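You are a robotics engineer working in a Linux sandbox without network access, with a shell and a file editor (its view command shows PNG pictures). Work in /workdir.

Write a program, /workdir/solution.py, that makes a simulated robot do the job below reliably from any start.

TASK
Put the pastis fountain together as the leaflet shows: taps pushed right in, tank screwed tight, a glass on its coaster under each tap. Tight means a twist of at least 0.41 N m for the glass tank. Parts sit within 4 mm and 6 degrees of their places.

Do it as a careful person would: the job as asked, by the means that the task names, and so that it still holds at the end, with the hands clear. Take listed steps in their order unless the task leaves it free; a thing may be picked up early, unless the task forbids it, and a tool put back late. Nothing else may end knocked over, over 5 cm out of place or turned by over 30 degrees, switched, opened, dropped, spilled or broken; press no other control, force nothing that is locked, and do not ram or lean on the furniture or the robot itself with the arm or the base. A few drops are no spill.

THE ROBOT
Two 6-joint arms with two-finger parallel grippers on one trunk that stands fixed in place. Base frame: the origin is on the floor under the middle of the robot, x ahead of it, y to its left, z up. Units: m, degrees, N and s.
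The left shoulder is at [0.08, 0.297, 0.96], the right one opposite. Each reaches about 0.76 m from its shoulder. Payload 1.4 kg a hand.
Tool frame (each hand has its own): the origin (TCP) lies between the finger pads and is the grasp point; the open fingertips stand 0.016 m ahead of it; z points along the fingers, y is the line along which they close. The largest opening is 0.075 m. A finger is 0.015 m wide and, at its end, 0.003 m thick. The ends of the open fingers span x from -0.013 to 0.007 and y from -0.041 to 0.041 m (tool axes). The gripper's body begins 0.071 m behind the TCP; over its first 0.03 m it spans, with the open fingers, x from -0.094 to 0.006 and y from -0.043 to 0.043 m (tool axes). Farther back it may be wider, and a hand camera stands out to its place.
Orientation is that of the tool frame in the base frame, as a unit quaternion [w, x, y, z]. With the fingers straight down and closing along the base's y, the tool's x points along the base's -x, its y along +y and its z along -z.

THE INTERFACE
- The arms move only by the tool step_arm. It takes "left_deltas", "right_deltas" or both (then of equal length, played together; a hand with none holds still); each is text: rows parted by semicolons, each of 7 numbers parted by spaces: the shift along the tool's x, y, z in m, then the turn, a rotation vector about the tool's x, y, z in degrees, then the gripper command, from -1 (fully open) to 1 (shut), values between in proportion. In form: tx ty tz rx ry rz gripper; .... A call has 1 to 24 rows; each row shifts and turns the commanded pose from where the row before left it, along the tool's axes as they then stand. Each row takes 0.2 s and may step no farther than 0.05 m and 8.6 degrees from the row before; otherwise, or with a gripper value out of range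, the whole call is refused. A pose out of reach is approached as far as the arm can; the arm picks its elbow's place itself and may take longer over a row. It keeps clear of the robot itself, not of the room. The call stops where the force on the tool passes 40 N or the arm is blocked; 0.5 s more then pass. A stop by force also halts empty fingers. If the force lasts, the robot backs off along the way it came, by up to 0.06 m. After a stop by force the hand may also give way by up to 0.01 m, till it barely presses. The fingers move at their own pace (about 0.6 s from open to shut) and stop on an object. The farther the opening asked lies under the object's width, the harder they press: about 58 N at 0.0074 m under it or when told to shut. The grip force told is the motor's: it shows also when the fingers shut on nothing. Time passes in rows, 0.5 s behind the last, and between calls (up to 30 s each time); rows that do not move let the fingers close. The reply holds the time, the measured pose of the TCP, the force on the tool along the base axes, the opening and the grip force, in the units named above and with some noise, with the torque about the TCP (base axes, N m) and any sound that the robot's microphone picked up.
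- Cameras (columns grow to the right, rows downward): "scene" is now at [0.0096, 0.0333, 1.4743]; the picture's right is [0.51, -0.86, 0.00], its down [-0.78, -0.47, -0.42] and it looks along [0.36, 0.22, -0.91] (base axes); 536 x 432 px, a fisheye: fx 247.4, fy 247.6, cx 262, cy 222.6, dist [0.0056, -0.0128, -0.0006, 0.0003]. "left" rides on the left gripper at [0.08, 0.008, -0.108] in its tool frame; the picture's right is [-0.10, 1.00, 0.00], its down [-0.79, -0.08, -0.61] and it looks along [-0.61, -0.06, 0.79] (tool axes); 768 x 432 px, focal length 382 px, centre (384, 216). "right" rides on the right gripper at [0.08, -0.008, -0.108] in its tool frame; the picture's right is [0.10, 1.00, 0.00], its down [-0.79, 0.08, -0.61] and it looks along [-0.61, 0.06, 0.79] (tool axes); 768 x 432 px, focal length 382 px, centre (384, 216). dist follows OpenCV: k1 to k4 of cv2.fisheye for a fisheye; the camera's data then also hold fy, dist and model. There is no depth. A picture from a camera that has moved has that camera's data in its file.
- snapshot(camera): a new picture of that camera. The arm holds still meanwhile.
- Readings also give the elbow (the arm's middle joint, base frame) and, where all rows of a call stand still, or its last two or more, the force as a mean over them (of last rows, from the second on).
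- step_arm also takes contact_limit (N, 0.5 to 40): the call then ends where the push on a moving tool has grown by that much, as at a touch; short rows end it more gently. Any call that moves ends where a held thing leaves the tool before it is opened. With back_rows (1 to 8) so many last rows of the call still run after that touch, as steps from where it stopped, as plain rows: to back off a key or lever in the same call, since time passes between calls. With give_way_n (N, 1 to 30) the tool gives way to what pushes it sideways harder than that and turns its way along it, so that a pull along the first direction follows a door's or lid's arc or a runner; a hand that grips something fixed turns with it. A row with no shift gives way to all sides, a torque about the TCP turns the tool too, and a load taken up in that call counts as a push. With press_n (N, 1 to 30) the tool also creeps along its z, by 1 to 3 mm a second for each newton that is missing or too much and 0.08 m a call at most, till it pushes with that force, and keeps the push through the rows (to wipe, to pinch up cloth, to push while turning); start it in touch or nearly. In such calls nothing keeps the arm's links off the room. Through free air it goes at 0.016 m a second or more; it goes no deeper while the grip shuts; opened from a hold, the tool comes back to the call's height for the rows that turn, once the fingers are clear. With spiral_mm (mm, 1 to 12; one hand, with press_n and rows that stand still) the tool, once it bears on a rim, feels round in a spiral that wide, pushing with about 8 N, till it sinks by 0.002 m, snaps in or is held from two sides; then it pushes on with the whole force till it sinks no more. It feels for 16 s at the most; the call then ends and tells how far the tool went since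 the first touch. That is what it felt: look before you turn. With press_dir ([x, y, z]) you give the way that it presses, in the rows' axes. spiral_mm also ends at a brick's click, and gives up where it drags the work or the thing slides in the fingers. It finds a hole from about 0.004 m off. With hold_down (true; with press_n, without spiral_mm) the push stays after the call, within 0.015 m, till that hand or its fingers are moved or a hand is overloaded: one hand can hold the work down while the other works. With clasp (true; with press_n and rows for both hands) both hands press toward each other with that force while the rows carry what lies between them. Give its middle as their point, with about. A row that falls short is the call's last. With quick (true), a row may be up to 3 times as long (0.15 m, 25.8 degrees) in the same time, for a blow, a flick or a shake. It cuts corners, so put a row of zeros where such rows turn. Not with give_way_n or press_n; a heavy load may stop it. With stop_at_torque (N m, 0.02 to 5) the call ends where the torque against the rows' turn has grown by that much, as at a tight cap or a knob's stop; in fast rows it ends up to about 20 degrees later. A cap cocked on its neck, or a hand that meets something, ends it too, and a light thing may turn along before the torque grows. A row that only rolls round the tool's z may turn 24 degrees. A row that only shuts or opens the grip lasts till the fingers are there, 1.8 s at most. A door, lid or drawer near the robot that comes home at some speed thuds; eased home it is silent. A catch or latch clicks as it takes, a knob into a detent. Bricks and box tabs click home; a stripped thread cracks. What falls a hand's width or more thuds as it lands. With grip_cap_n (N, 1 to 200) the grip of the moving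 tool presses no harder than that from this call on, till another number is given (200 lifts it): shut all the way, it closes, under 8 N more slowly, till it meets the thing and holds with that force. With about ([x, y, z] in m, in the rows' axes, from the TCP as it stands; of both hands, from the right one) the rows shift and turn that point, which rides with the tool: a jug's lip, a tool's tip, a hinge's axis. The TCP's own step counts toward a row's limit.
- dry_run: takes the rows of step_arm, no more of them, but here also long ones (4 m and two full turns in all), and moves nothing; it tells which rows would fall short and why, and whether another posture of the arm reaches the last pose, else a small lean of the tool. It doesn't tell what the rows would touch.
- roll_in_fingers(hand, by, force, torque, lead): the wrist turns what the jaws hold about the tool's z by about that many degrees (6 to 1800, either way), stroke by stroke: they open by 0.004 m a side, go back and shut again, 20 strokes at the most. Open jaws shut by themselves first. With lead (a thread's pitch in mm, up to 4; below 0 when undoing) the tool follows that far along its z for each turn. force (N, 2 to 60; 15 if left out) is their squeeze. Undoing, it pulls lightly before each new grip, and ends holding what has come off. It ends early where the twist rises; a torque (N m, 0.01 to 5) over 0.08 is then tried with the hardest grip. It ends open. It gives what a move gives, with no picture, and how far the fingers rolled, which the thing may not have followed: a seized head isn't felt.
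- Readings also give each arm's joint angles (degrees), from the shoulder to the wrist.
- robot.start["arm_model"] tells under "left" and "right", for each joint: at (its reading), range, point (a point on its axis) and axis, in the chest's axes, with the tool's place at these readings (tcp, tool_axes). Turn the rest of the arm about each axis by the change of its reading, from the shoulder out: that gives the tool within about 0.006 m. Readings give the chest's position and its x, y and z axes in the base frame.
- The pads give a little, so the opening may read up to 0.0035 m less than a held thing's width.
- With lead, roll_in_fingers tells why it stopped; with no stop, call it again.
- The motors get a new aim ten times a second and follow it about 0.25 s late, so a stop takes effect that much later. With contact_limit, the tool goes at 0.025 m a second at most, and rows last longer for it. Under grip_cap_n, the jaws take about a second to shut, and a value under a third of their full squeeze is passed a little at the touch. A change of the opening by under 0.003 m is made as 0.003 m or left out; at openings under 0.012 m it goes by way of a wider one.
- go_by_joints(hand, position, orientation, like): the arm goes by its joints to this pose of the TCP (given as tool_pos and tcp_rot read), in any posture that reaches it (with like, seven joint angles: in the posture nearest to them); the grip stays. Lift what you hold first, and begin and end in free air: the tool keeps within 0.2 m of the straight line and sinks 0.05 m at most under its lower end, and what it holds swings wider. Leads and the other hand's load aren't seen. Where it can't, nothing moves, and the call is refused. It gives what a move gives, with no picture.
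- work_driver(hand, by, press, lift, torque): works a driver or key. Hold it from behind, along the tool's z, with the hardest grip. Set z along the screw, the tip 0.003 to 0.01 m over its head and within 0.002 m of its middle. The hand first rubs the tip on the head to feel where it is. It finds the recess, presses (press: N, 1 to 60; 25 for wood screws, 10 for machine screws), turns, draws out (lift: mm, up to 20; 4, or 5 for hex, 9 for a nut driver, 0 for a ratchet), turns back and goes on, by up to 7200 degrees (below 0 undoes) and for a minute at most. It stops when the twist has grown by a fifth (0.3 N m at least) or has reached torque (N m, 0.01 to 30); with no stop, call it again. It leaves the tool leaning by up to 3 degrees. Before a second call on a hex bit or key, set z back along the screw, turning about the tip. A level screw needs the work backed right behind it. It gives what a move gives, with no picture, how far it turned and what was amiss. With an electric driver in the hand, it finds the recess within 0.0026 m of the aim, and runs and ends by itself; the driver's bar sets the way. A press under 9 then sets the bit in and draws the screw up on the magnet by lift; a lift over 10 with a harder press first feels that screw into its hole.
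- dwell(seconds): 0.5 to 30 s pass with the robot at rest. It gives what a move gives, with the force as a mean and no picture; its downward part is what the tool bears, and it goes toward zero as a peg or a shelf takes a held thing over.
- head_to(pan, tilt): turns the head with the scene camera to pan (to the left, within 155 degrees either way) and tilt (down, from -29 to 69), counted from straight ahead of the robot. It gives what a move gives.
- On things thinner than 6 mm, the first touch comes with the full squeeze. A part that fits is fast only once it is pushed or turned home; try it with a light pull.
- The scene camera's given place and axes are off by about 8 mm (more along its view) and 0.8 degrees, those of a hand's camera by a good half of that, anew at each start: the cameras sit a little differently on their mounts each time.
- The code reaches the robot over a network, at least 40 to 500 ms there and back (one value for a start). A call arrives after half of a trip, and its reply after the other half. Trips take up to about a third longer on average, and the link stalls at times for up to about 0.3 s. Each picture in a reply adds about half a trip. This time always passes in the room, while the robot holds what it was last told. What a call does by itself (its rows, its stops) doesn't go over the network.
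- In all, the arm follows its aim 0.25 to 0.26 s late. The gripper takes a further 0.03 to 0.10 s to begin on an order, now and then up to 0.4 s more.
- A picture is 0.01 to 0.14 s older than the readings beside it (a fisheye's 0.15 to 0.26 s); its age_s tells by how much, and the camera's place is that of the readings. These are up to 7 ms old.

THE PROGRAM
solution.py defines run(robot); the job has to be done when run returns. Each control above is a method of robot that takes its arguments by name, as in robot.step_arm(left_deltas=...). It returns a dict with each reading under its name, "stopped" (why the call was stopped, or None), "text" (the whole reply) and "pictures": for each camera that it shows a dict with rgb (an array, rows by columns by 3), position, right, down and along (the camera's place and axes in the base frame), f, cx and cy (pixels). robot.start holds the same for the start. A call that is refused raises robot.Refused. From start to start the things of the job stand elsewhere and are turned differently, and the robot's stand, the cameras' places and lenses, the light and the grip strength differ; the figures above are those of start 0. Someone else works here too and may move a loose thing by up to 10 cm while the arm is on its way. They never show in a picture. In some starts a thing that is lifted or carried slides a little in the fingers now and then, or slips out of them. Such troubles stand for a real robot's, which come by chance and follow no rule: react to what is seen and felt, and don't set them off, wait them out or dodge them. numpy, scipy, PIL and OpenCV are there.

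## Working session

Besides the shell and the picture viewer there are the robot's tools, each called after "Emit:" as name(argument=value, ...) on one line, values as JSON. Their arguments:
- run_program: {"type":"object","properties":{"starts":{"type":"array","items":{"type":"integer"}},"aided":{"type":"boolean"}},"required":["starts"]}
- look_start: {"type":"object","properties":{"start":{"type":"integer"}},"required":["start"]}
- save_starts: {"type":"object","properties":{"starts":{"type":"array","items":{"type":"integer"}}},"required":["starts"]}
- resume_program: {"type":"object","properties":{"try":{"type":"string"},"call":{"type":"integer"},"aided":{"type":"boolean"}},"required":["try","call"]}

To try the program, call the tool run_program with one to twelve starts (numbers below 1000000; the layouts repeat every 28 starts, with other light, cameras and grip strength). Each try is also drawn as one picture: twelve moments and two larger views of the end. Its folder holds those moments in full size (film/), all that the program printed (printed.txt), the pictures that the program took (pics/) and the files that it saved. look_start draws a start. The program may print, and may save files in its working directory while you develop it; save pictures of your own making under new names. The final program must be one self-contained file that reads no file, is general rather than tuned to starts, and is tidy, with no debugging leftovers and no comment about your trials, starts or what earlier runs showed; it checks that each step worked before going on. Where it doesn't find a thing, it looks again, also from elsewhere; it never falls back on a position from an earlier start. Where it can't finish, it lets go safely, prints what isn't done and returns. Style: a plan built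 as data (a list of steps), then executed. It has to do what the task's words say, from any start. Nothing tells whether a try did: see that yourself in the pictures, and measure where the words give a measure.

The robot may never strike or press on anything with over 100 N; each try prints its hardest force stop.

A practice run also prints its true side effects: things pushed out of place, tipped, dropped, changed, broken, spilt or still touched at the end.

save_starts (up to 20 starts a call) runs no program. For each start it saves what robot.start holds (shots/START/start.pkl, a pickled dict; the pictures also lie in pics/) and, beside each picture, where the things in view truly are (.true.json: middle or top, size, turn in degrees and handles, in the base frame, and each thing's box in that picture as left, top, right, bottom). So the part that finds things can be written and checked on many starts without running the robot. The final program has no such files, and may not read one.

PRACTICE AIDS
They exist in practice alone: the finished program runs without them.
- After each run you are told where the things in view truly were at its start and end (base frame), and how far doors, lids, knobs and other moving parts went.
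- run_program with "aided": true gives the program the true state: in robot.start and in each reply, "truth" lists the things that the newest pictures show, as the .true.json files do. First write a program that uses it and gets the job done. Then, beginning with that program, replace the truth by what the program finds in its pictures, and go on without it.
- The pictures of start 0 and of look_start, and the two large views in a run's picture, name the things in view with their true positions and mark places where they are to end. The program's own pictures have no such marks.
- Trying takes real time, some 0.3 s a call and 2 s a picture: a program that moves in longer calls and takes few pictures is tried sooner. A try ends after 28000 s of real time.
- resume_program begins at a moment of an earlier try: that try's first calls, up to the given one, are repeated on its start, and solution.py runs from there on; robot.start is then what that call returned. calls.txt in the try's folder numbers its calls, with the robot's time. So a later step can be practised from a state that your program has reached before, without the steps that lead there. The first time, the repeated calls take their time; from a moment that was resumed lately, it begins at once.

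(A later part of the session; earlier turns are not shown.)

```bash
cd /workdir && cat src/p1_base.py src/p2_rig.py
```

```text
"""Assembles the pastis fountain in the order of its leaflet."""
import copy
import functools
import itertools

import cv2
import numpy as np
from scipy import ndimage, optimize, sparse
from scipy.spatial import ConvexHull
from scipy.spatial.transform import Rotation

HANDS = ("left", "right")
SIDE = {"left": 1, "right": -1}
OTHER = {"left": "right", "right": "left"}
UP = np.array([0.0, 0.0, 1.0])


class Trouble(Exception):
    """A step did not work out as it should."""


class Missing(Trouble):
    """A thing is not where it was taken to be."""

    def __init__(self, thing):
        super().__init__(f"the {thing.kind.name} is not where it was")
        self.thing = thing


# ---------------------------------------------------------------- poses (4 x 4 matrices, metres and degrees)

def pose(position=(0, 0, 0), rotation=None):
    result = np.eye(4)
    result[:3, 3] = position
    if rotation is not None:
        result[:3, :3] = rotation
    return result


def spin(vector):
    return Rotation.from_rotvec(vector, degrees=True).as_matrix()


def spin_of(rotation):
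    return Rotation.from_matrix(rotation[..., :3, :3]).as_rotvec(degrees=True)


def nudge(values):
    """The pose of three shifts and a rotation vector."""
    return pose(values[:3], spin(values[3:6]))


def turn_x(angle):
    return pose(rotation=spin([angle, 0, 0]))


def turn_y(angle):
    return pose(rotation=spin([0, angle, 0]))


def turn_z(angle):
    return pose(rotation=spin([0, 0, angle]))


def shift(x=0.0, y=0.0, z=0.0):
    return pose((x, y, z))


def inverse(frame):
    return pose(-frame[:3, :3].T @ frame[:3, 3], frame[:3, :3].T)


def carry(frame, points):
    return np.asarray(points) @ frame[:3, :3].T + frame[:3, 3]


def unit(vectors):
    return vectors / np.maximum(np.linalg.norm(vectors, axis=-1, keepdims=True), 1e-12)


def wrap(angle, period=360):
    return (angle + period / 2) % period - period / 2


def yaw_of(frame):
    return np.degrees(np.arctan2(frame[1, 0], frame[0, 0]))


def tilt_of(frame):
    return np.degrees(np.arccos(np.clip(frame[2, 2], -1, 1)))


def upright(frame):
    return pose(frame[:3, 3]) @ turn_z(yaw_of(frame))


def distance(first, second):
    return np.linalg.norm(first[:3, 3] - second[:3, 3])


def angle_between(first, second):
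    return np.linalg.norm(spin_of(first[:3, :3].T @ second[:3, :3]))


def displaced(frames, offsets):
    """One or many poses, shifted along the base axes."""
    result = frames.copy()
    result[..., :3, 3] += offsets
    return result


def blend(first, second, share):
    """The pose a share of the way along the straight line between two poses."""
    turn = spin_of(first[:3, :3].T @ second[:3, :3])
    return pose(first[:3, 3] + share * (second[:3, 3] - first[:3, 3]), first[:3, :3] @ spin(share * turn))


def pointing(heading=0.0, lean=0.0):
    """A tool with level jaws whose fingers lean from straight down toward a heading."""
    return turn_z(heading) @ turn_y(180 - lean)


# ---------------------------------------------------------------- the arms' kinematics

JOINT_LOW = np.array([-148.0, -88, 22, -88, 2, -118])
JOINT_HIGH = np.array([173.0, 118, 175, 88, 178, 118])
JOINT_HOME = np.array([0.0, 0, 90, 0, 90, 0])
JOINT_POINTS = np.array([[0, 0, 0], [0.02, 0, 0], [0.02, 0, 0.264], [0.265, 0, 0.324], [0.339, 0, 0.324],
                         [0.374, 0, 0.324]])
TOOL_AT_HOME = shift(0.5053, 0, 0.28) @ turn_y(90)
WRIST_IN_TOOL = np.array([-0.044, 0, -0.1663])


class Chain:
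    """Forward and inverse kinematics of one arm."""

    def __init__(self, hand, chest):
        self.side = side = SIDE[hand]
        self.base = np.asarray(chest) + [0.06, 0.3 * side, 0]
        self.offsets = np.zeros(6)  # true minus read joint angles
        self.axes = np.array([[0, 0, -side], [0, 1, 0], [0, 1, 0], [0, 1, 0], [0, 0, side], [-side, 0, 0]], float)

    def links(self, joints):
        """Points on the joint axes, the axes and the tool pose, for one or many postures."""
        turns = (joints + self.offsets - JOINT_HOME)[..., None] * self.axes
        turns = spin(turns.reshape(-1, 3)).reshape(turns.shape + (3,))
        rotation, point, points, axes = np.eye(3), self.base, [], []
        for index, link in enumerate(np.diff(np.vstack([JOINT_POINTS, TOOL_AT_HOME[:3, 3]]), axis=0)):
            rotation = rotation @ turns[..., index, :, :]
            axes.append(rotation @ self.axes[index])
            points.append(point + 0 * axes[-1])
            point = point + rotation @ link
        tool = np.zeros(point.shape[:-1] + (4, 4))
        tool[..., :3, :3], tool[..., :3, 3], tool[..., 3, 3] = rotation @ TOOL_AT_HOME[:3, :3], point, 1
        return np.stack(points, -2), np.stack(axes, -2), tool

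    def tool(self, joints):
        return self.links(joints)[2]

    def jacobian(self, joints, point=None):
        """Shift of a point on the tool (m) and turn of the tool (rad) for each radian of each joint."""
        points, axes, tool = self.links(joints)
        return np.vstack([np.cross(axes, (tool[:3, 3] if point is None else point) - points).T, axes.T])

    def solve(self, tool):
        """The joint angles for one or many tool poses; NaN where the arm is too short."""
        x, y, z = np.moveaxis(tool[..., :3, :3] @ WRIST_IN_TOOL + tool[..., :3, 3] - self.base, -1, 0)
        heading = np.arctan2(y, x)
        ahead = np.stack([np.cos(heading), np.sin(heading), 0 * heading], -1)
        across, fingers = np.cross(UP, ahead), tool[..., :3, 2]
        pitch = np.arctan2(-fingers[..., 2], (fingers * ahead).sum(-1))
        swing = np.arcsin(np.clip((fingers * across).sum(-1), -1, 1))
        under = -np.sin(pitch)[..., None] * ahead - np.cos(pitch)[..., None] * UP
        roll = np.arctan2(-(tool[..., :3, 1] * under).sum(-1), (tool[..., :3, 0] * under).sum(-1))
        out, up = np.hypot(x, y) - 0.02 - 0.074 * np.cos(pitch), z + 0.074 * np.sin(pitch)
        upper, fore = 0.264, np.hypot(0.245, 0.06)
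        cosine = (out ** 2 + up ** 2 - upper ** 2 - fore ** 2) / (2 * upper * fore)
        bend = np.where(abs(cosine) <= 1, np.arccos(np.clip(cosine, -1, 1)), np.nan)
        shoulder = np.arctan2(out, up) - np.arctan2(fore * np.sin(bend), upper + fore * np.cos(bend))
        elbow = bend + np.arctan2(0.06, 0.245)
        return np.degrees(np.stack([-self.side * heading, shoulder, elbow, pitch + np.pi / 2 - shoulder - elbow,
                                    np.pi / 2 + self.side * swing, -self.side * roll], -1)) - self.offsets


# ---------------------------------------------------------------- moving the arms and taking pictures

FULL_OPENING = 0.075
FRICTION = np.array([0.24, 0.36, 0.56, 0.42, 0.44, 0.42])  # how far each joint trails its aim, degrees
SLIGHT = np.array([0.1, 0.1, 0.15, 0.2, 0.3, 0.4])  # a joint is not set going for fewer degrees than these
STIFFNESS = np.array([1.4, 1.4, 1.4, 0.175, 0.175, 0.175])  # N m for each degree that a joint is off its aim


class Arm:
    """One arm: its readings, its calibration and the aim that its motors were last given."""

    def __init__(self, hand, start):
        self.hand = hand
        self.told = Chain(hand, start["chest position"])  # the arm as its readings tell it
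        self.chain = Chain(hand, start["chest position"])  # the arm as it truly is
        self.opening, self.load, self.view = FULL_OPENING, None, None
        self.read(start)
        self.aim = self.told.tool(self.joints)
        self.sag = np.zeros(6)  # the part of aim minus reading that is neither friction nor load
        self.mount = self.given_mount = inverse(self.aim) @ given_camera(start["pictures"][hand])

    def read(self, reply):
        joints = np.delete(reply[self.hand + "_joint angles"], 2)
        jacobian = self.told.jacobian(joints)[:3] * np.radians(1)
        miss = np.array(reply[self.hand + "_tool_pos"]) - self.told.tool(joints)[:3, 3]
        self.joints = joints + jacobian.T @ np.linalg.solve(jacobian @ jacobian.T + 4e-6 * np.eye(3), miss)
        self.width = reply[self.hand + "_gripper_width"]
        if self.load:
            self.load.place = self.tool @ self.load.hold

    def unload(self):
        thing, self.load = self.load, None
        thing.hold = None
        return thing

    @property
    def tool(self):
        return self.chain.tool(self.joints)

    @property
    def lag(self):
        return self.told.solve(self.aim) - self.joints

    def lead_for(self, joints, force=(0, 0, 0), torque=(0, 0, 0), point=None):
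        """How far the aims must lead the joints for the tool to exert a force and a torque at a point."""
        return self.chain.jacobian(joints, point).T @ np.r_[force, torque] / STIFFNESS

    def skid(self, point, way):
        """How far a point of the tool slides aside for each metre that it is pushed back along a way."""
        jacobian = self.chain.jacobian(self.joints, point)[:3]
        give = jacobian @ (jacobian.T @ way / STIFFNESS)
        aside = give / (give @ way) - way
        return aside / max(np.linalg.norm(aside), 1)

    def bearing(self, joints):
        """The lead that bears the weight of the thing in the hand."""
        if self.load is None:
            return np.zeros(6)
        kind = self.load.kind
        return self.lead_for(joints, 9.81 * kind.mass * UP, point=carry(self.chain.tool(joints) @ self.load.hold, kind.middle))

    def friction(self, joints):
        """How far the joints trail their aims in a posture; the more they bear, the farther."""
        reach = np.linalg.norm((self.told.links(joints)[0][4] - self.told.base)[:2])
        return FRICTION + [0, 0.95 * reach, 0, 0, 0, 0] + 0.05 * abs(self.bearing(joints))

    def twist(self, way, axis):
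        """The torque that the tool exerts about the z axis of a frame, after its joints have moved a way."""
        torques = (self.lag - self.sag - np.sign(way) * self.friction(self.joints)) * STIFFNESS
        levers = self.chain.jacobian(self.joints, axis[:3, 3]).T
        doubt = np.diag([1.5, 1.5, 3, 0.15, 0.15, 2]) ** 2
        noise = np.diag(0.6 * self.friction(self.joints) * STIFFNESS) ** 2
        return (doubt @ levers.T @ np.linalg.solve(levers @ doubt @ levers.T + noise, torques))[3:] @ axis[:3, 2]

    def rows(self, postures):
        """Rows of step_arm that take the aim through joint postures; the aim is moved along."""
        rows, grip = [], 1 - 2 * self.opening / FULL_OPENING
        for goal in self.told.tool(np.array(postures)):
            count = int(max(distance(self.aim, goal) / 0.049, angle_between(self.aim, goal) / 8.4)) + 1
            for aim in [blend(self.aim, goal, (index + 1) / count) for index in range(count - 1)] + [goal]:
                step = inverse(self.aim) @ aim
                rows.append(" ".join(f"{value:.6f}" for value in (*step[:3, 3], *spin_of(step), grip)))
                self.aim = aim
        return rows


def given_camera(picture):
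    axes = np.array([picture["right"], picture["down"], picture["along"]]).T
    return pose(picture["position"], Rotation.from_matrix(axes).as_matrix())


def leeway(joints):
    """Degrees left to the nearest joint limit in one or many postures."""
    return np.nan_to_num(np.minimum(joints - JOINT_LOW, JOINT_HIGH - joints).min(-1), nan=-99)


def eased(count):
    """Shares of a way for its rows, shorter at both ends so that the arm does not swing."""
    steps = np.minimum(np.minimum(np.arange(count) + 1, (count - np.arange(count)) * 0.7), 2.0)
    return np.cumsum(steps) / steps.sum()


class Rig:
    """The robot, moved in true (calibrated) poses."""

    def __init__(self, robot):
        self.robot = robot
        self.arms = {hand: Arm(hand, robot.start) for hand in HANDS}
        self.reply = robot.start

    def call(self, name, **arguments):
        try:
            self.reply = getattr(self.robot, name)(**arguments)
        except self.robot.Refused as refusal:
            raise Trouble(f"{name} was refused: {refusal}") from refusal
        if "left_joint angles" in self.reply:
            for arm in self.arms.values():
                arm.read(self.reply)
        return self.reply

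    def send(self, arm, aims, **options):
        """Runs an arm's motors through joint aims; raises where the move is stopped."""
        rows = arm.rows(np.clip(aims, JOINT_LOW - [0, 0, 6, 0, 0, 0], JOINT_HIGH))
        for part in np.array_split(rows, -(-len(rows) // 24)):
            stopped = self.call("step_arm", **{arm.hand + "_deltas": ";".join(part)}, **options)["stopped"]
            if stopped:
                arm.aim = arm.told.tool(arm.joints + arm.sag)
                if arm.load and "left the tool" in stopped:
                    raise Missing(arm.unload())
                raise Trouble(f"the {arm.hand} arm was stopped: {stopped}")

    def follow(self, arm, postures, push=None):
        """Takes the joints through postures, leading each by its friction.

        In touch with something, push is a further lead; in free air it is None, and the sag is learnt.
        """
        anchor, run, aims = arm.joints, np.zeros(6), []
        for posture in postures:
            step = np.where(abs(posture - anchor) > SLIGHT, posture - anchor, 0)
            anchor, run = anchor + step, np.where(step * run < 0, step, run + step)
            lead = np.sign(run) * arm.friction(posture) + arm.sag + arm.bearing(posture)
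            aims.append(posture + lead + (0 if push is None else push))
        self.send(arm, aims)
        if push is None:
            arm.sag = arm.sag + np.where(abs(run) > 1, 0.2 * (postures[-1] - arm.joints), 0)

    def line(self, arm, goal, step=0.02, push=None):
        """Moves the tool straight to a pose."""
        start = arm.tool
        length = max(distance(start, goal) / step, angle_between(start, goal) / 6)
        postures = arm.chain.solve(np.array([blend(start, goal, share) for share in eased(int(length + 1.9))]))
        if leeway(postures).min() < -3:
            raise Trouble(f"the {arm.hand} hand cannot reach along its way")
        self.follow(arm, postures, push)

    def settle(self, arm, goal, free, point=(0, 0, 0), tolerance=0.0008):
        """Corrects the tool's pose until a point of it (in tool axes) is in place; along free that matters less."""
        weights = np.diag([1, 1, 1, 0.03, 0.03, 0.03]) - 0.6 * np.pad(np.outer(free, free), (0, 3))
        reluctance = np.diag([0.3, 1.2, 0.7, 0.3, 0.2, 0.1]) ** 2 / 1e6
        eagerness = np.full(6, 0.8)
        for turn in range(9):
            tool, before = arm.tool, arm.joints
            miss = weights @ np.r_[carry(goal, point) - carry(tool, point), np.radians(spin_of(goal @ inverse(tool)))]
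            if np.linalg.norm(miss) < tolerance * (1 + turn / 8):
                return
            slope = weights @ arm.chain.jacobian(before, carry(tool, point)) * np.radians(1)
            step = np.linalg.solve(slope.T @ slope + reluctance, slope.T @ miss)
            way = np.sign(step) * (np.linalg.norm(slope * step, axis=0) > 0.2 * np.linalg.norm(miss))
            self.send(arm, [before + step + arm.sag + arm.bearing(before) + way * eagerness * arm.friction(before)])
            share = (arm.joints - before) / step
            eagerness += abs(way) * (0.2 * (share < 0.3) - 0.2 * (share > 1.7))

    def press(self, arm, force=(0, 0, 0), point=None):
        """Eases the aims over until the tool, where it stands, exerts only a force at a point."""
        lead = arm.sag + arm.lead_for(arm.joints, force, point=point)
        self.send(arm, arm.joints + np.linspace(arm.lag, lead, 4)[1:])

    def fingers(self, arm, opening, force=200):
        arm.opening = opening
        self.send(arm, [arm.told.solve(arm.aim)], grip_cap_n=force)

    def picture(self, arm):
        arm.view = View(arm, self.call("snapshot", camera=arm.hand)["pictures"][arm.hand])
        return arm.view
```

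```bash
cd /workdir && cat src/p3_shapes.py src/p4_parts.py src/p5_sight.py
```

```text
# ---------------------------------------------------------------- solids, given in millimetres

SPACING = 0.0016  # between the points of an outline
CREASE = np.cos(np.radians(33))


def along_lines(starts, ends):
    """Evenly spaced points on straight lines, with their directions and the line that each lies on."""
    counts = np.maximum(np.round(np.linalg.norm(ends - starts, axis=1) / SPACING).astype(int), 1)
    line = np.repeat(np.arange(len(counts)), counts)
    share = (np.arange(len(line)) - (np.cumsum(counts) - counts)[line] + 0.5) / counts[line]
    return starts[line] + share[:, None] * (ends - starts)[line], unit(ends - starts)[line], line


class Lathe:
    """A solid of revolution. Its closed profile of (radius, height) corners runs outward first, then upward."""

    def __init__(self, profile, frame=np.eye(4), clear=False):
        self.frame, self.clear = frame, clear
        self.corners = np.array(profile, float) / 1000
        self.sides = np.roll(self.corners, -1, 0) - self.corners
        self.normals = unit(self.sides[:, ::-1] * [1, -1])
        self.walls = ConvexHull(np.vstack([self.corners, self.corners * [-1, 1]])).equations
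        counts = np.round(2 * np.pi * self.corners[:, 0] / SPACING).astype(int)
        self.ring = np.repeat(np.arange(len(counts)), counts)
        angles = np.concatenate([np.linspace(0, 2 * np.pi, count, endpoint=False) for count in counts])
        self.outward = np.c_[np.cos(angles), np.sin(angles), 0 * angles]

    @staticmethod
    def swept(flat, outward):
        return flat[:, :1] * outward + flat[:, 1:] * UP

    def outline(self, eye):
        """Points, directions and outward normals of the rims and silhouettes that face an eye."""
        points = self.swept(self.corners[self.ring], self.outward)
        before, after = (self.swept(self.normals[self.ring - back], self.outward) for back in (1, 0))
        facing = [((eye - points) * normal).sum(1) > 0 for normal in (before, after)]
        sharp = (before * after).sum(1) < CREASE
        shown = (facing[0] != facing[1]) | (sharp & (facing[0] | self.clear))
        found = [(points[shown], np.cross(UP, self.outward[shown]), unit(before + after)[shown])]
        with np.errstate(divide="ignore", invalid="ignore"):
            cosine = (self.corners[:, 0] - self.normals[:, 1] / self.normals[:, 0] * (eye[2] - self.corners[:, 1]))
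            cosine /= np.hypot(*eye[:2])
        for sign in (1, -1):
            own = np.flatnonzero((abs(cosine) < 1) & (self.corners[:, 0] + self.sides[:, 0] / 2 > 0))
            angles = np.arctan2(eye[1], eye[0]) + sign * np.arccos(cosine[own])
            outward = np.c_[np.cos(angles), np.sin(angles), 0 * angles]
            points, directions, line = along_lines(self.swept(self.corners[own], outward),
                                                   self.swept((self.corners + self.sides)[own], outward))
            found.append((points, directions, self.swept(self.normals[own], outward)[line]))
        return [np.vstack(column) for column in zip(*found)]

    def hides(self, points, eye):
        """Whether the solid lies between each point and the eye."""
        ray = eye - points
        (radius, height), (out, up) = self.corners.T[..., None], self.sides.T[..., None]
        up = np.where(abs(up) < 1e-6, 1e-6, up)
        start, growth = radius + out / up * (points[:, 2] - height), out / up * ray[:, 2]
        a = (ray[:, :2] ** 2).sum(1) - growth ** 2
        b = (ray[:, :2] * points[:, :2]).sum(1) - start * growth
        square = b ** 2 - a * ((points[:, :2] ** 2).sum(1) - start ** 2)
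        share = (-b + np.array([-1, 1])[:, None, None] * np.sqrt(np.maximum(square, 0))) / a
        level = (points[:, 2] + share * ray[:, 2] - height) / up
        return ((square > 0) & (share > 0) & (share < 1) & (level > 0) & (level < 1)).any((0, 1))

    def gap(self, points):
        """About how far points lie outside the solid, its hollows filled."""
        flat = np.stack([np.hypot(points[..., 0], points[..., 1]), points[..., 2]], -1)
        return (flat @ self.walls[:, :2].T + self.walls[:, 2]).max(-1)


class Hull:
    """A convex solid, from its corners."""

    def __init__(self, corners, frame=np.eye(4), clear=False):
        self.frame, self.clear = frame, clear
        self.corners = np.array(corners, float) / 1000
        hull = ConvexHull(self.corners)
        self.walls = np.unique(hull.equations.round(7), axis=0)
        face, corner = np.nonzero(hull.neighbors > np.arange(len(hull.simplices))[:, None])
        normals = np.stack([hull.equations[face, :3], hull.equations[hull.neighbors[face, corner], :3]], 1)
        ends = np.stack([hull.simplices[face, corner - 1], hull.simplices[face, corner - 2]], 1)
        bent = normals.prod(1).sum(1) < 0.99999
        self.points, self.directions, line = along_lines(*self.corners[ends[bent].T])
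        self.normals = normals[bent][line]

    def outline(self, eye):
        facing = ((eye - self.points)[:, None] * self.normals).sum(2) > 0
        shown = (facing[:, 0] != facing[:, 1]) | (facing[:, 0] & (self.normals.prod(1).sum(1) < CREASE))
        return self.points[shown], self.directions[shown], unit(self.normals[shown].sum(1))

    def hides(self, points, eye):
        near, far = (place @ self.walls[:, :3].T + self.walls[:, 3] for place in (points, eye))
        share = near / np.where(near == far, 1e-12, near - far)
        return np.where(near >= far, share, 0).max(1, initial=0) < np.where(near < far, share, 1).min(1, initial=1)

    def gap(self, points):
        return (points @ self.walls[:, :3].T + self.walls[:, 3]).max(-1)


def rod(radius, low, high, frame=np.eye(4)):
    return Lathe([(0, low), (radius, low), (radius, high), (0, high)], frame)


def box(xs, ys, zs, frame=np.eye(4)):
    return Hull(list(itertools.product(xs, ys, zs)), frame)


def outline(solids, eye):
    """Points and directions of the edges of solids that an eye sees."""
    found = []
    for solid in solids:
        points, directions, normals = solid.outline(carry(inverse(solid.frame), eye))
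        found.append((carry(solid.frame, points), directions @ solid.frame[:3, :3].T, normals @ solid.frame[:3, :3].T))
    points, directions, normals = (np.vstack(column) for column in zip(*found))
    shown = ~hidden(solids, points + 0.0003 * normals, eye)
    return points[shown], directions[shown]


def hidden(solids, points, eye):
    result = np.zeros(len(points), bool)
    for solid in solids:
        if not solid.clear:
            back = inverse(solid.frame)
            result |= solid.hides(carry(back, points), carry(back, eye))
    return result


def gap(solids, points):
    return np.min([solid.gap(carry(inverse(solid.frame), points)) for solid in solids], 0)


def moved(solids, frame):
    copies = [copy.copy(solid) for solid in solids]
    for solid in copies:
        solid.frame = frame @ solid.frame
    return copies


# ---------------------------------------------------------------- the shapes of the hand and the parts

# a finger's corners in the tool frame; y counts outward from half the opening
BLADE = [(6.5, -0.8, 12.2), (6.5, 2, 12.2), (-5.9, 0.1, 13.7), (-5.9, 2, 13.7), (8.6, 2.2, -56), (6, 14, -56),
         (-67.9, 3.4, -56), (-67.9, 9.4, -56), (-21.6, 0.3, -4), (-21.6, 3.3, -4)]
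WEDGE = [(7.4, 4.9, -11), (6.4, 2.4, -11), (-26, 3.9, -11), (7.7, 23.2, -56), (7.7, 4, -56), (-58, 14.5, -56),
         (-58, 6, -56)]


@functools.lru_cache(64)
def finger_solids(width):
    return [Hull(np.array(corners) * [1, side, 1] + [0, side * width * 500, 0])
            for corners in (BLADE, WEDGE) for side in (1, -1)]


@functools.lru_cache(64)
def hand_screens(hand, width):
    """Solids a little larger than what the hand hides from its camera."""
    half = width * 500
    grown = [Hull([np.add(corner, step) * [1, side, 1] + [0, side * half, 0] for corner in corners
                   for step in ((0.7, 0.7, 0.7), (-0.7, -0.7, 0.7))]) for corners in (BLADE, WEDGE) for side in (1, -1)]
    roots = [box((-90, 9), (side * (half + 1), side * (half + 26)), (-75, -55)) for side in (1, -1)]
    return grown + roots + [box((-90, 9), (SIDE[hand] * (half - 37), SIDE[hand] * (half + 26)), (-90, -62))]


@functools.lru_cache(64)
def hand_balls(width):
    """Balls (x, y, z, radius) in the tool frame that fill the fingers, the gripper and its camera."""
    chains = [((4.7, 1.5, 14.4), (-4.3, 1.5, 14.4), 1.6, 1.6, 3), ((4.7, 2, 8), (4.5, 3, -11), 2, 3, 4),
              ((-8.5, 2, 8), (-25, 3, -11), 2, 3, 5), ((3.5, 4.5, -18), (-2, 13, -53), 4.5, 11, 5),
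              ((-29, 4, -18), (-56, 11, -52), 4, 9, 6), ((-4, 2.5, -3), (-27, 12, -50), 2.5, 10, 6),
              ((-3, 14, -62), (-84, 14, -62), 12, 11, 6)]
    finger = np.vstack([np.linspace((*start, first), (*end, last), count) for start, end, first, last, count in chains])
    balls = [(finger + [0, width * 500, 0, 0]) * [1, side, 1, 1] for side in (1, -1)]
    balls.append([(x, y, -82, 18) for x in np.linspace(-79, -9, 4) for y in np.linspace(-29, 29, 4)])
    balls.append([(-44, 0, -115, 33), (-44, 0, -140, 33), (-44, 0, -166, 40), (-80, 0, -105, 18)])
    balls.append([(84, 0, -113, 24), (58, 0, -120, 12), (35, 0, -124, 12), (10, 0, -128, 12)])
    return np.vstack(balls) / 1000


def squares(*levels):
    """The corners of a square bar along z, from (height, half width) pairs."""
    return [(x * half, y * half, z) for z, half in levels for x in (1, -1) for y in (1, -1)]


TURN_STEP = 15  # degrees between the turns in which a round part is tried


class Kind:
    """A kind of part, with z up in its frame.

    clarity is the share of its outline that pictures usually show, period the turn about z after which it looks
    the same (0: any), and stand the solids of the holder that it comes on.
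    """

    def __init__(self, name, solids, mass=0.0, clarity=1.0, period=0, stand=()):
        self.name, self.solids, self.mass, self.clarity = name, solids, mass, clarity
        self.period, self.stand = period, list(stand)
        eyes = np.vstack([np.eye(3), -np.eye(3)]) + 0.3
        points = np.vstack([outline(solids, eye)[0] for eye in eyes])
        self.points = points[np.unique(np.floor(points / 0.007), axis=0, return_index=True)[1]]
        self.middle = (points.min(0) + points.max(0)) / 2
        self.radius = np.linalg.norm(points - self.middle, axis=1).max()
        self.turns = np.array([turn_z(angle) for angle in range(0, 360, period or TURN_STEP)])


ALONG_X = turn_y(90)
RING = [(32 + 1.1 * np.cos(angle), 18.5 + 1.1 * np.sin(angle)) for angle in np.radians(range(-30, 211, 30))]
FOOT = Kind("foot", [
    box((-100, 100), (-35, 35), (0, 3)), box((-117.2, 117.2), (-51.7, 51.7), (2.3, 17)),
    Lathe([(0, 18), (26.3, 18), (26.3, 21.5), (15.1, 28), (8, 39.7), (0, 39.7)]),
    Lathe([(0, 38.4), (7.7, 38.4), (12.9, 57.4), (8.9, 85), (6, 110.1), (0, 110.1)]),
    Lathe([(0, 109.1), (5.6, 109.1), (13, 117.9), (13, 122), (0, 122)]),
    Hull(squares((121, 6), (136.7, 6), (139, 4.5))), Lathe(RING, shift(-0.072)), Lathe(RING, shift(0.072))], 1.15, 0.6, 180)
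COASTER = Kind("coaster", [rod(24, 0, 1), Lathe([(0, 0.8), (29, 0.8), (29, 14), (26, 14), (24.2, 4), (0, 4)])], 0.03, 0.75)
GLASS = Kind("glass", [
    Lathe([(0, 0), (21, 0), (28, 74), (0, 74)], clear=True), Lathe([(26.9, 62), (27.1, 62), (27.4, 67), (27.2, 67)]),
    Lathe([(0, 9.8), (19.3, 9.8), (0, 9.9)], clear=True)], 0.1, 0.45)
BLOCK = Kind("block", [
    box((-27.8, 27.8), (-13.8, 13.8), (0, 24)),
    Lathe([(0, 23), (15.5, 23), (15.5, 27), (8.8, 27), (8.8, 37.5), (7.1, 40), (0, 40)]),
    *(box((27 * side, 27.82 * side), (-4.4, 4.4), (7.6, 16.4)) for side in (1, -1))], 0.28, 0.52, 180)
TAP = Kind("tap", [
    Hull(squares((-17, 2.8), (-15.4, 4.5), (0.5, 4.5)), ALONG_X),
    Lathe([(0, 0), (8, 0), (8, 3.2), (4.7, 3.2), (4.7, 37), (0, 37)], ALONG_X),
    Lathe([(0, -6), (7.8, -6), (8.5, 9.3), (2.9, 11.3), (2.9, 15), (0, 15)], shift(0.02)),
    Hull([(20 + x * (2.8 - cut[0]), y * (12.9 - cut[1]), 20.7 + z * (6.4 - cut[2])) for cut in 1.2 - 1.2 * np.eye(3)
          for x, y, z in itertools.product((1, -1), repeat=3)]),
    rod(3.5, 36, 43, ALONG_X), rod(3.5, -16.4, -0.5, shift(0.044))], 0.04, 0.48, 360,
    [box((-15.7, -2), (4.9, 8.8), (-22, 3.5)), box((-15.7, -2), (-8.8, -4.9), (-22, 3.5)),
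     box((30.2, 35), (-8.5, 8.5), (-22, -4.9))])
SEAL = Kind("seal", [Lathe([(10.1, 0), (18.3, 0), (18.3, 5), (10.1, 5)])], 0.005, 0.68, 0,
            [Lathe([(0, -10), (14, -10), (14, 0), (8, 0), (8, 6), (0, 6)])])
TANK = Kind("tank", [
    Lathe([(0, 0), (17, 0), (17, 12), (20.3, 15), (0, 15)]),
    Lathe([(0, 11), (18, 11), (31.5, 20), (40.2, 30), (45.7, 42), (46.8, 52), (43.7, 63), (34.8, 74), (28.4, 85), (0, 85)],
          clear=True),
    Lathe([(26.2, 85), (28.4, 85), (28.4, 100), (26.2, 100)])], 0.3, 0.57)
SIEVE = Kind("sieve", [Lathe([(0, 0), (22, 0), (24.7, 4.5), (24.7, 29), (28.5, 29), (28.5, 43), (26.5, 43), (25, 40.5),
                              (25, 32), (21.5, 32), (21.5, 3), (0, 3)])], 0.05, 0.62)
LID = Kind("lid", [
    Lathe([(0, 0), (23.4, 0), (23.4, 6.5), (29.5, 6.5), (29.5, 9.5), (15, 17), (3, 21), (0, 21)]),
    Lathe([(0, 20), (3, 20), (3, 26.7), (8.3, 26.7), (8.3, 37.7), (3.9, 42), (0, 42)])], 0.04, 0.62)
BOARD = box((-165, 165), (-440, 440), (-12, 0))
STANDS = [(SEAL, shift(-0.115, 0.36, 0.01)), (TAP, shift(-0.115, -0.27, 0.022) @ turn_z(-90)),
          (TAP, shift(-0.035, -0.27, 0.022) @ turn_z(-90))]  # where the board holds parts
FITTINGS = [(Kind("holder", kind.stand), place) for kind, place in STANDS] + [(Kind("stud", [rod(8, 0, 12)]), shift(-0.01, 0.31))]


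class Grip:
    """A way to hold a part. The jaws close along the part's y axis turned by a heading, round a point on its x axis.

    Lengths are in mm: floor is how low on the part the fingertips go, depth where on the pads the part's upright
    axis crosses them. force is the squeeze in N.
    """

    def __init__(self, width, floor, depth, force, heading=0, x=0, leans=(0, 10, 20, 30, 38, 45, 52), penalty=0.0):
        self.width, self.force, self.leans, self.penalty = width / 1000, force, np.array(leans), penalty
        self.opening = min(self.width + 0.02, FULL_OPENING)
        self.pad = shift(z=depth / 1000)
        heights = floor + (16 - depth) * np.cos(np.radians(leans)) + 5.5 * abs(np.sin(np.radians(leans)))
        self.tools = np.array([shift(x / 1000, 0, height / 1000) @ pointing(heading, lean) @ inverse(self.pad)
                               for height, lean in zip(heights, leans)])


GRIPS = {
    FOOT: [Grip(12, 124.5, 9, 200, heading) for heading in (0, 90)],
    COASTER: [Grip(58, 5, 11, 20)],
    GLASS: [Grip(55, 52, 3, 18)],
    BLOCK: [Grip(56, 6, 7, 40, 90), Grip(28, 6, 7, 40, 0, -19, penalty=1.5)],
    TAP: [Grip(width, floor, 10, 200, heading, 20, range(-20, 53, 8), penalty)
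          for width, floor, headings, penalty in ((5.6, 13, (90, -90), 0), (25.8, 14, (0, 180), 0.5)) for heading in headings],
    SEAL: [Grip(37, -1.5, 13, 4), Grip(37, 1.2, 14, 4, penalty=2)],
    TANK: [Grip(57, 87, 10, 30)],
    SIEVE: [Grip(57, 31.5, 10, 20)],
    LID: [Grip(16.6, 26, 9, 25)],
}


# ---------------------------------------------------------------- pictures, and fitting shapes to their edges

COLOUR_MIX = np.array([[0.4, 0.4, 0.2], [0.8, 0, -0.8], [1.2, -1.2, 0]], np.float32)  # lightness and two hues


class View:
    """A picture of a hand camera, with the camera's true place."""

    def __init__(self, arm, picture):
        self.arm, self.joints, self.width = arm, arm.joints.copy(), arm.width
        self.rgb = np.ascontiguousarray(picture["rgb"])
        self.focal, self.centre = picture["f"], np.array([picture["cx"], picture["cy"]]) - 0.5
        self.camera = arm.tool @ arm.mount

    @property
    def eye(self):
        return self.camera[:3, 3]

    @property
    def tool(self):
        return self.camera @ inverse(self.arm.mount)

    def project(self, points):
        local = carry(inverse(self.camera), points)
        return local[..., :2] / np.maximum(local[..., 2:], 0.01) * self.focal + self.centre

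    def frames(self, pixels, margin=4):
        return ((pixels > margin) & (pixels < np.array(self.rgb.shape[1::-1]) - 1 - margin)).all(-1)

    def sees(self, points, screens=()):
        """Whether points lie in the picture, hidden neither by the hand nor by other solids."""
        hand = moved(hand_screens(self.arm.hand, self.width), self.tool)
        return self.frames(self.project(points)) & ~hidden(hand + list(screens), points, self.eye)

    def open_pixels(self):
        """A mask of the pixels that the hand does not cover."""
        mask = np.full(self.rgb.shape[:2], 255, np.uint8)
        for solid in moved(hand_screens(self.arm.hand, self.width), self.tool):
            corners = self.project(carry(solid.frame, solid.corners)).astype(np.int32)
            cv2.fillConvexPoly(mask, cv2.convexHull(corners), 0)
        return mask

    def colours(self, pixels):
        flat = pixels.reshape(-1, pixels.shape[-2], 2).astype(np.float32)
        values = cv2.remap(self.rgb.astype(np.float32), flat, None, cv2.INTER_LINEAR, borderMode=cv2.BORDER_REPLICATE)
        return values.reshape(pixels.shape[:-1] + (3,))

    def edges_across(self, pixels, normals, reach):
        """Offsets and strengths (0 to 1) of the best edges that cross each normal within reach."""
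        offsets = np.arange(-reach - 3, reach + 3.1, 0.5)
        sideways = np.array([-1.5, 0, 1.5])[:, None, None] * (normals[:, ::-1] * [1, -1])
        strips = self.colours((pixels + sideways)[:, :, None] + offsets[:, None] * normals[:, None])
        level = ndimage.uniform_filter1d(strips.mean((0, 3)), 9, axis=1) + 25
        strips = strips @ COLOUR_MIX.T
        across = np.linalg.norm(ndimage.gaussian_filter1d(strips.mean(0), 1.4, axis=1, order=1), axis=2) * 2
        along = np.linalg.norm(ndimage.gaussian_filter1d(strips[2] - strips[0], 1.4, axis=1), axis=2) / 3
        before, middle, after = across[:, 4:-6], across[:, 5:-5], across[:, 6:-4]
        contrast = (np.maximum(across - 1.5 * along - 1, 0) / level)[:, 5:-5]
        strength = contrast ** 2 / (contrast ** 2 + 0.045 ** 2) * ((middle > before) & (middle >= after))
        places = offsets[5:-5] + 0.25 * (after - before) / np.maximum(2 * middle - before - after, 1e-6)
        best = np.argsort(-strength, axis=1)[:, :2 + int(reach / 2)]
        return np.take_along_axis(places, best, 1).clip(-99, 99), np.take_along_axis(strength, best, 1)

    def edge_map(self):
        """At half size and for eight directions: how clearly an edge runs that way nearby; NaN behind the hand."""
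        smooth = cv2.GaussianBlur(self.rgb.astype(np.float32), (0, 0), 0.9)
        level = cv2.blur(smooth.mean(2), (5, 5)) + 25
        down, right = np.gradient(smooth @ COLOUR_MIX.T, axis=(0, 1))
        angles = np.linspace(0, np.pi, 8, endpoint=False, dtype=np.float32)
        across = np.stack([np.linalg.norm(np.cos(angle) * down - np.sin(angle) * right, axis=2) for angle in angles], 2)
        contrast = np.maximum(across - 1.5 * np.roll(across, 4, 2) - 1, 0) / level[..., None]
        strength = ndimage.maximum_filter(contrast ** 2 / (contrast ** 2 + 0.04 ** 2), (4, 4, 1))[::2, ::2]
        strength = ndimage.gaussian_filter(strength, (1.1, 1.1, 0))
        strength -= 0.7 * ndimage.uniform_filter(strength.mean(2), 9)[..., None]
        strength[self.open_pixels()[::2, ::2] == 0] = np.nan
        strength[[0, -1]] = strength[:, [0, -1]] = np.nan
        return strength.astype(np.float16)


class Fit:
    """Where a shape was found. support is the share of its outline that lies on edges in the pictures."""

    def __init__(self, place, support=0.0, points=0, covariance=np.eye(6)):
        self.place, self.support, self.points, self.covariance = place, support, points, covariance


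def sample_edges(solids, place, pivot, view, reach, screens, bare):
    """For the outline that a view shows: its shift per unit nudge about the pivot, and the edges near it."""
    points, directions = outline(solids, carry(inverse(place), view.eye))
    points, directions = carry(place, points), directions @ place[:3, :3].T
    pixels = view.project(points)
    tangents = view.project(points + SPACING * directions) - pixels
    lengths = np.linalg.norm(tangents, axis=1)
    kept = (view.frames(pixels) if bare else view.sees(points, screens)) & (lengths > 0.3)
    kept &= np.diff(np.floor(np.cumsum(np.minimum(lengths / 3, 1))), prepend=0) > 0
    if kept.sum() < 8:
        return None
    points, pixels, normals = points[kept], pixels[kept], unit(tangents[kept, ::-1] * [1, -1])
    depth = (points - view.eye) @ view.camera[:3, 2]
    slope = np.c_[normals * view.focal, -(normals * (pixels - view.centre)).sum(1)] / depth[:, None]
    slope = slope @ view.camera[:3, :3].T
    slope = np.c_[slope @ pivot[:3, :3], np.radians(np.cross(points - pivot[:3, 3], slope)) @ pivot[:3, :3]]
    return (slope, normals, *view.edges_across(pixels, normals, reach))


def refine(solids, guess, views, spread, reach=8, pivot=None, screens=(), wobble=1.0, bare=False):
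    """Fits a shape to the edges of pictures.

    spread is the guess's doubt along and about the pivot's axes (m and degrees), reach the first search
    distance in pixels and wobble the doubt of each camera's aim in pixels. screens may hide the shape.
    """
    pivot = guess if pivot is None else pivot
    random = np.random.default_rng(0)
    prior = np.r_[spread, np.full(2 * len(views), wobble if len(views) > 1 else 0.01)] ** -2.0
    values, place = np.zeros(len(prior)), guess
    for turn, reach in enumerate([reach, max(reach / 2, 3), 3]):
        blocks = []
        for index, view in enumerate(views):
            own = pose((pivot @ nudge(values))[:3, 3], pivot[:3, :3])
            sample = sample_edges(solids, place, own, view, reach + (len(views) > 1), screens, bare)
            if sample:
                slope = np.zeros((len(sample[0]), len(prior)))
                slope[:, :6], slope[:, 6 + 2 * index:8 + 2 * index] = sample[:2]
                blocks.append((slope, sample[2] + (sample[0] @ values[:6])[:, None], sample[3]))
        if not blocks:
            return Fit(guess)
        slope, offsets, strengths = (np.vstack(column) for column in zip(*blocks))
        starts = values[None]
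        if turn == 0:
            scatter = np.linalg.inv(slope[:, :6].T @ slope[:, :6] / len(slope) / (reach / 4) ** 2 + np.diag(prior[:6]))
            starts = np.zeros((int(1.5 * reach), len(prior)))
            starts[1:, :6] = random.normal(size=(len(starts) - 1, 6)) @ np.linalg.cholesky(scatter).T
        for width in np.geomspace(max(reach / 3.5, 1.3), 0.8, 9):
            misses = offsets - (starts @ slope.T)[..., None]
            pulls = strengths * np.exp(-0.5 * (misses / width) ** 2)
            total = pulls.sum(2)
            weights = total / (total + 0.25) / width ** 2 / 3
            normal = (slope.T * weights[:, None]) @ slope + np.diag(prior)
            pull = (weights * (pulls * misses).sum(2) / (total + 1e-9)) @ slope - prior * starts
            starts = starts + 1.3 * np.linalg.solve(normal, pull[..., None])[..., 0]
        best = np.argmax(np.log(total + 0.25).sum(1) / 3 - 0.5 * starts ** 2 @ prior)
        values = starts[best]
        place = pivot @ nudge(values) @ inverse(pivot) @ guess
    return Fit(place, pulls[best].max(1).mean(), len(slope), np.linalg.inv(normal[best])[:6, :6])
```

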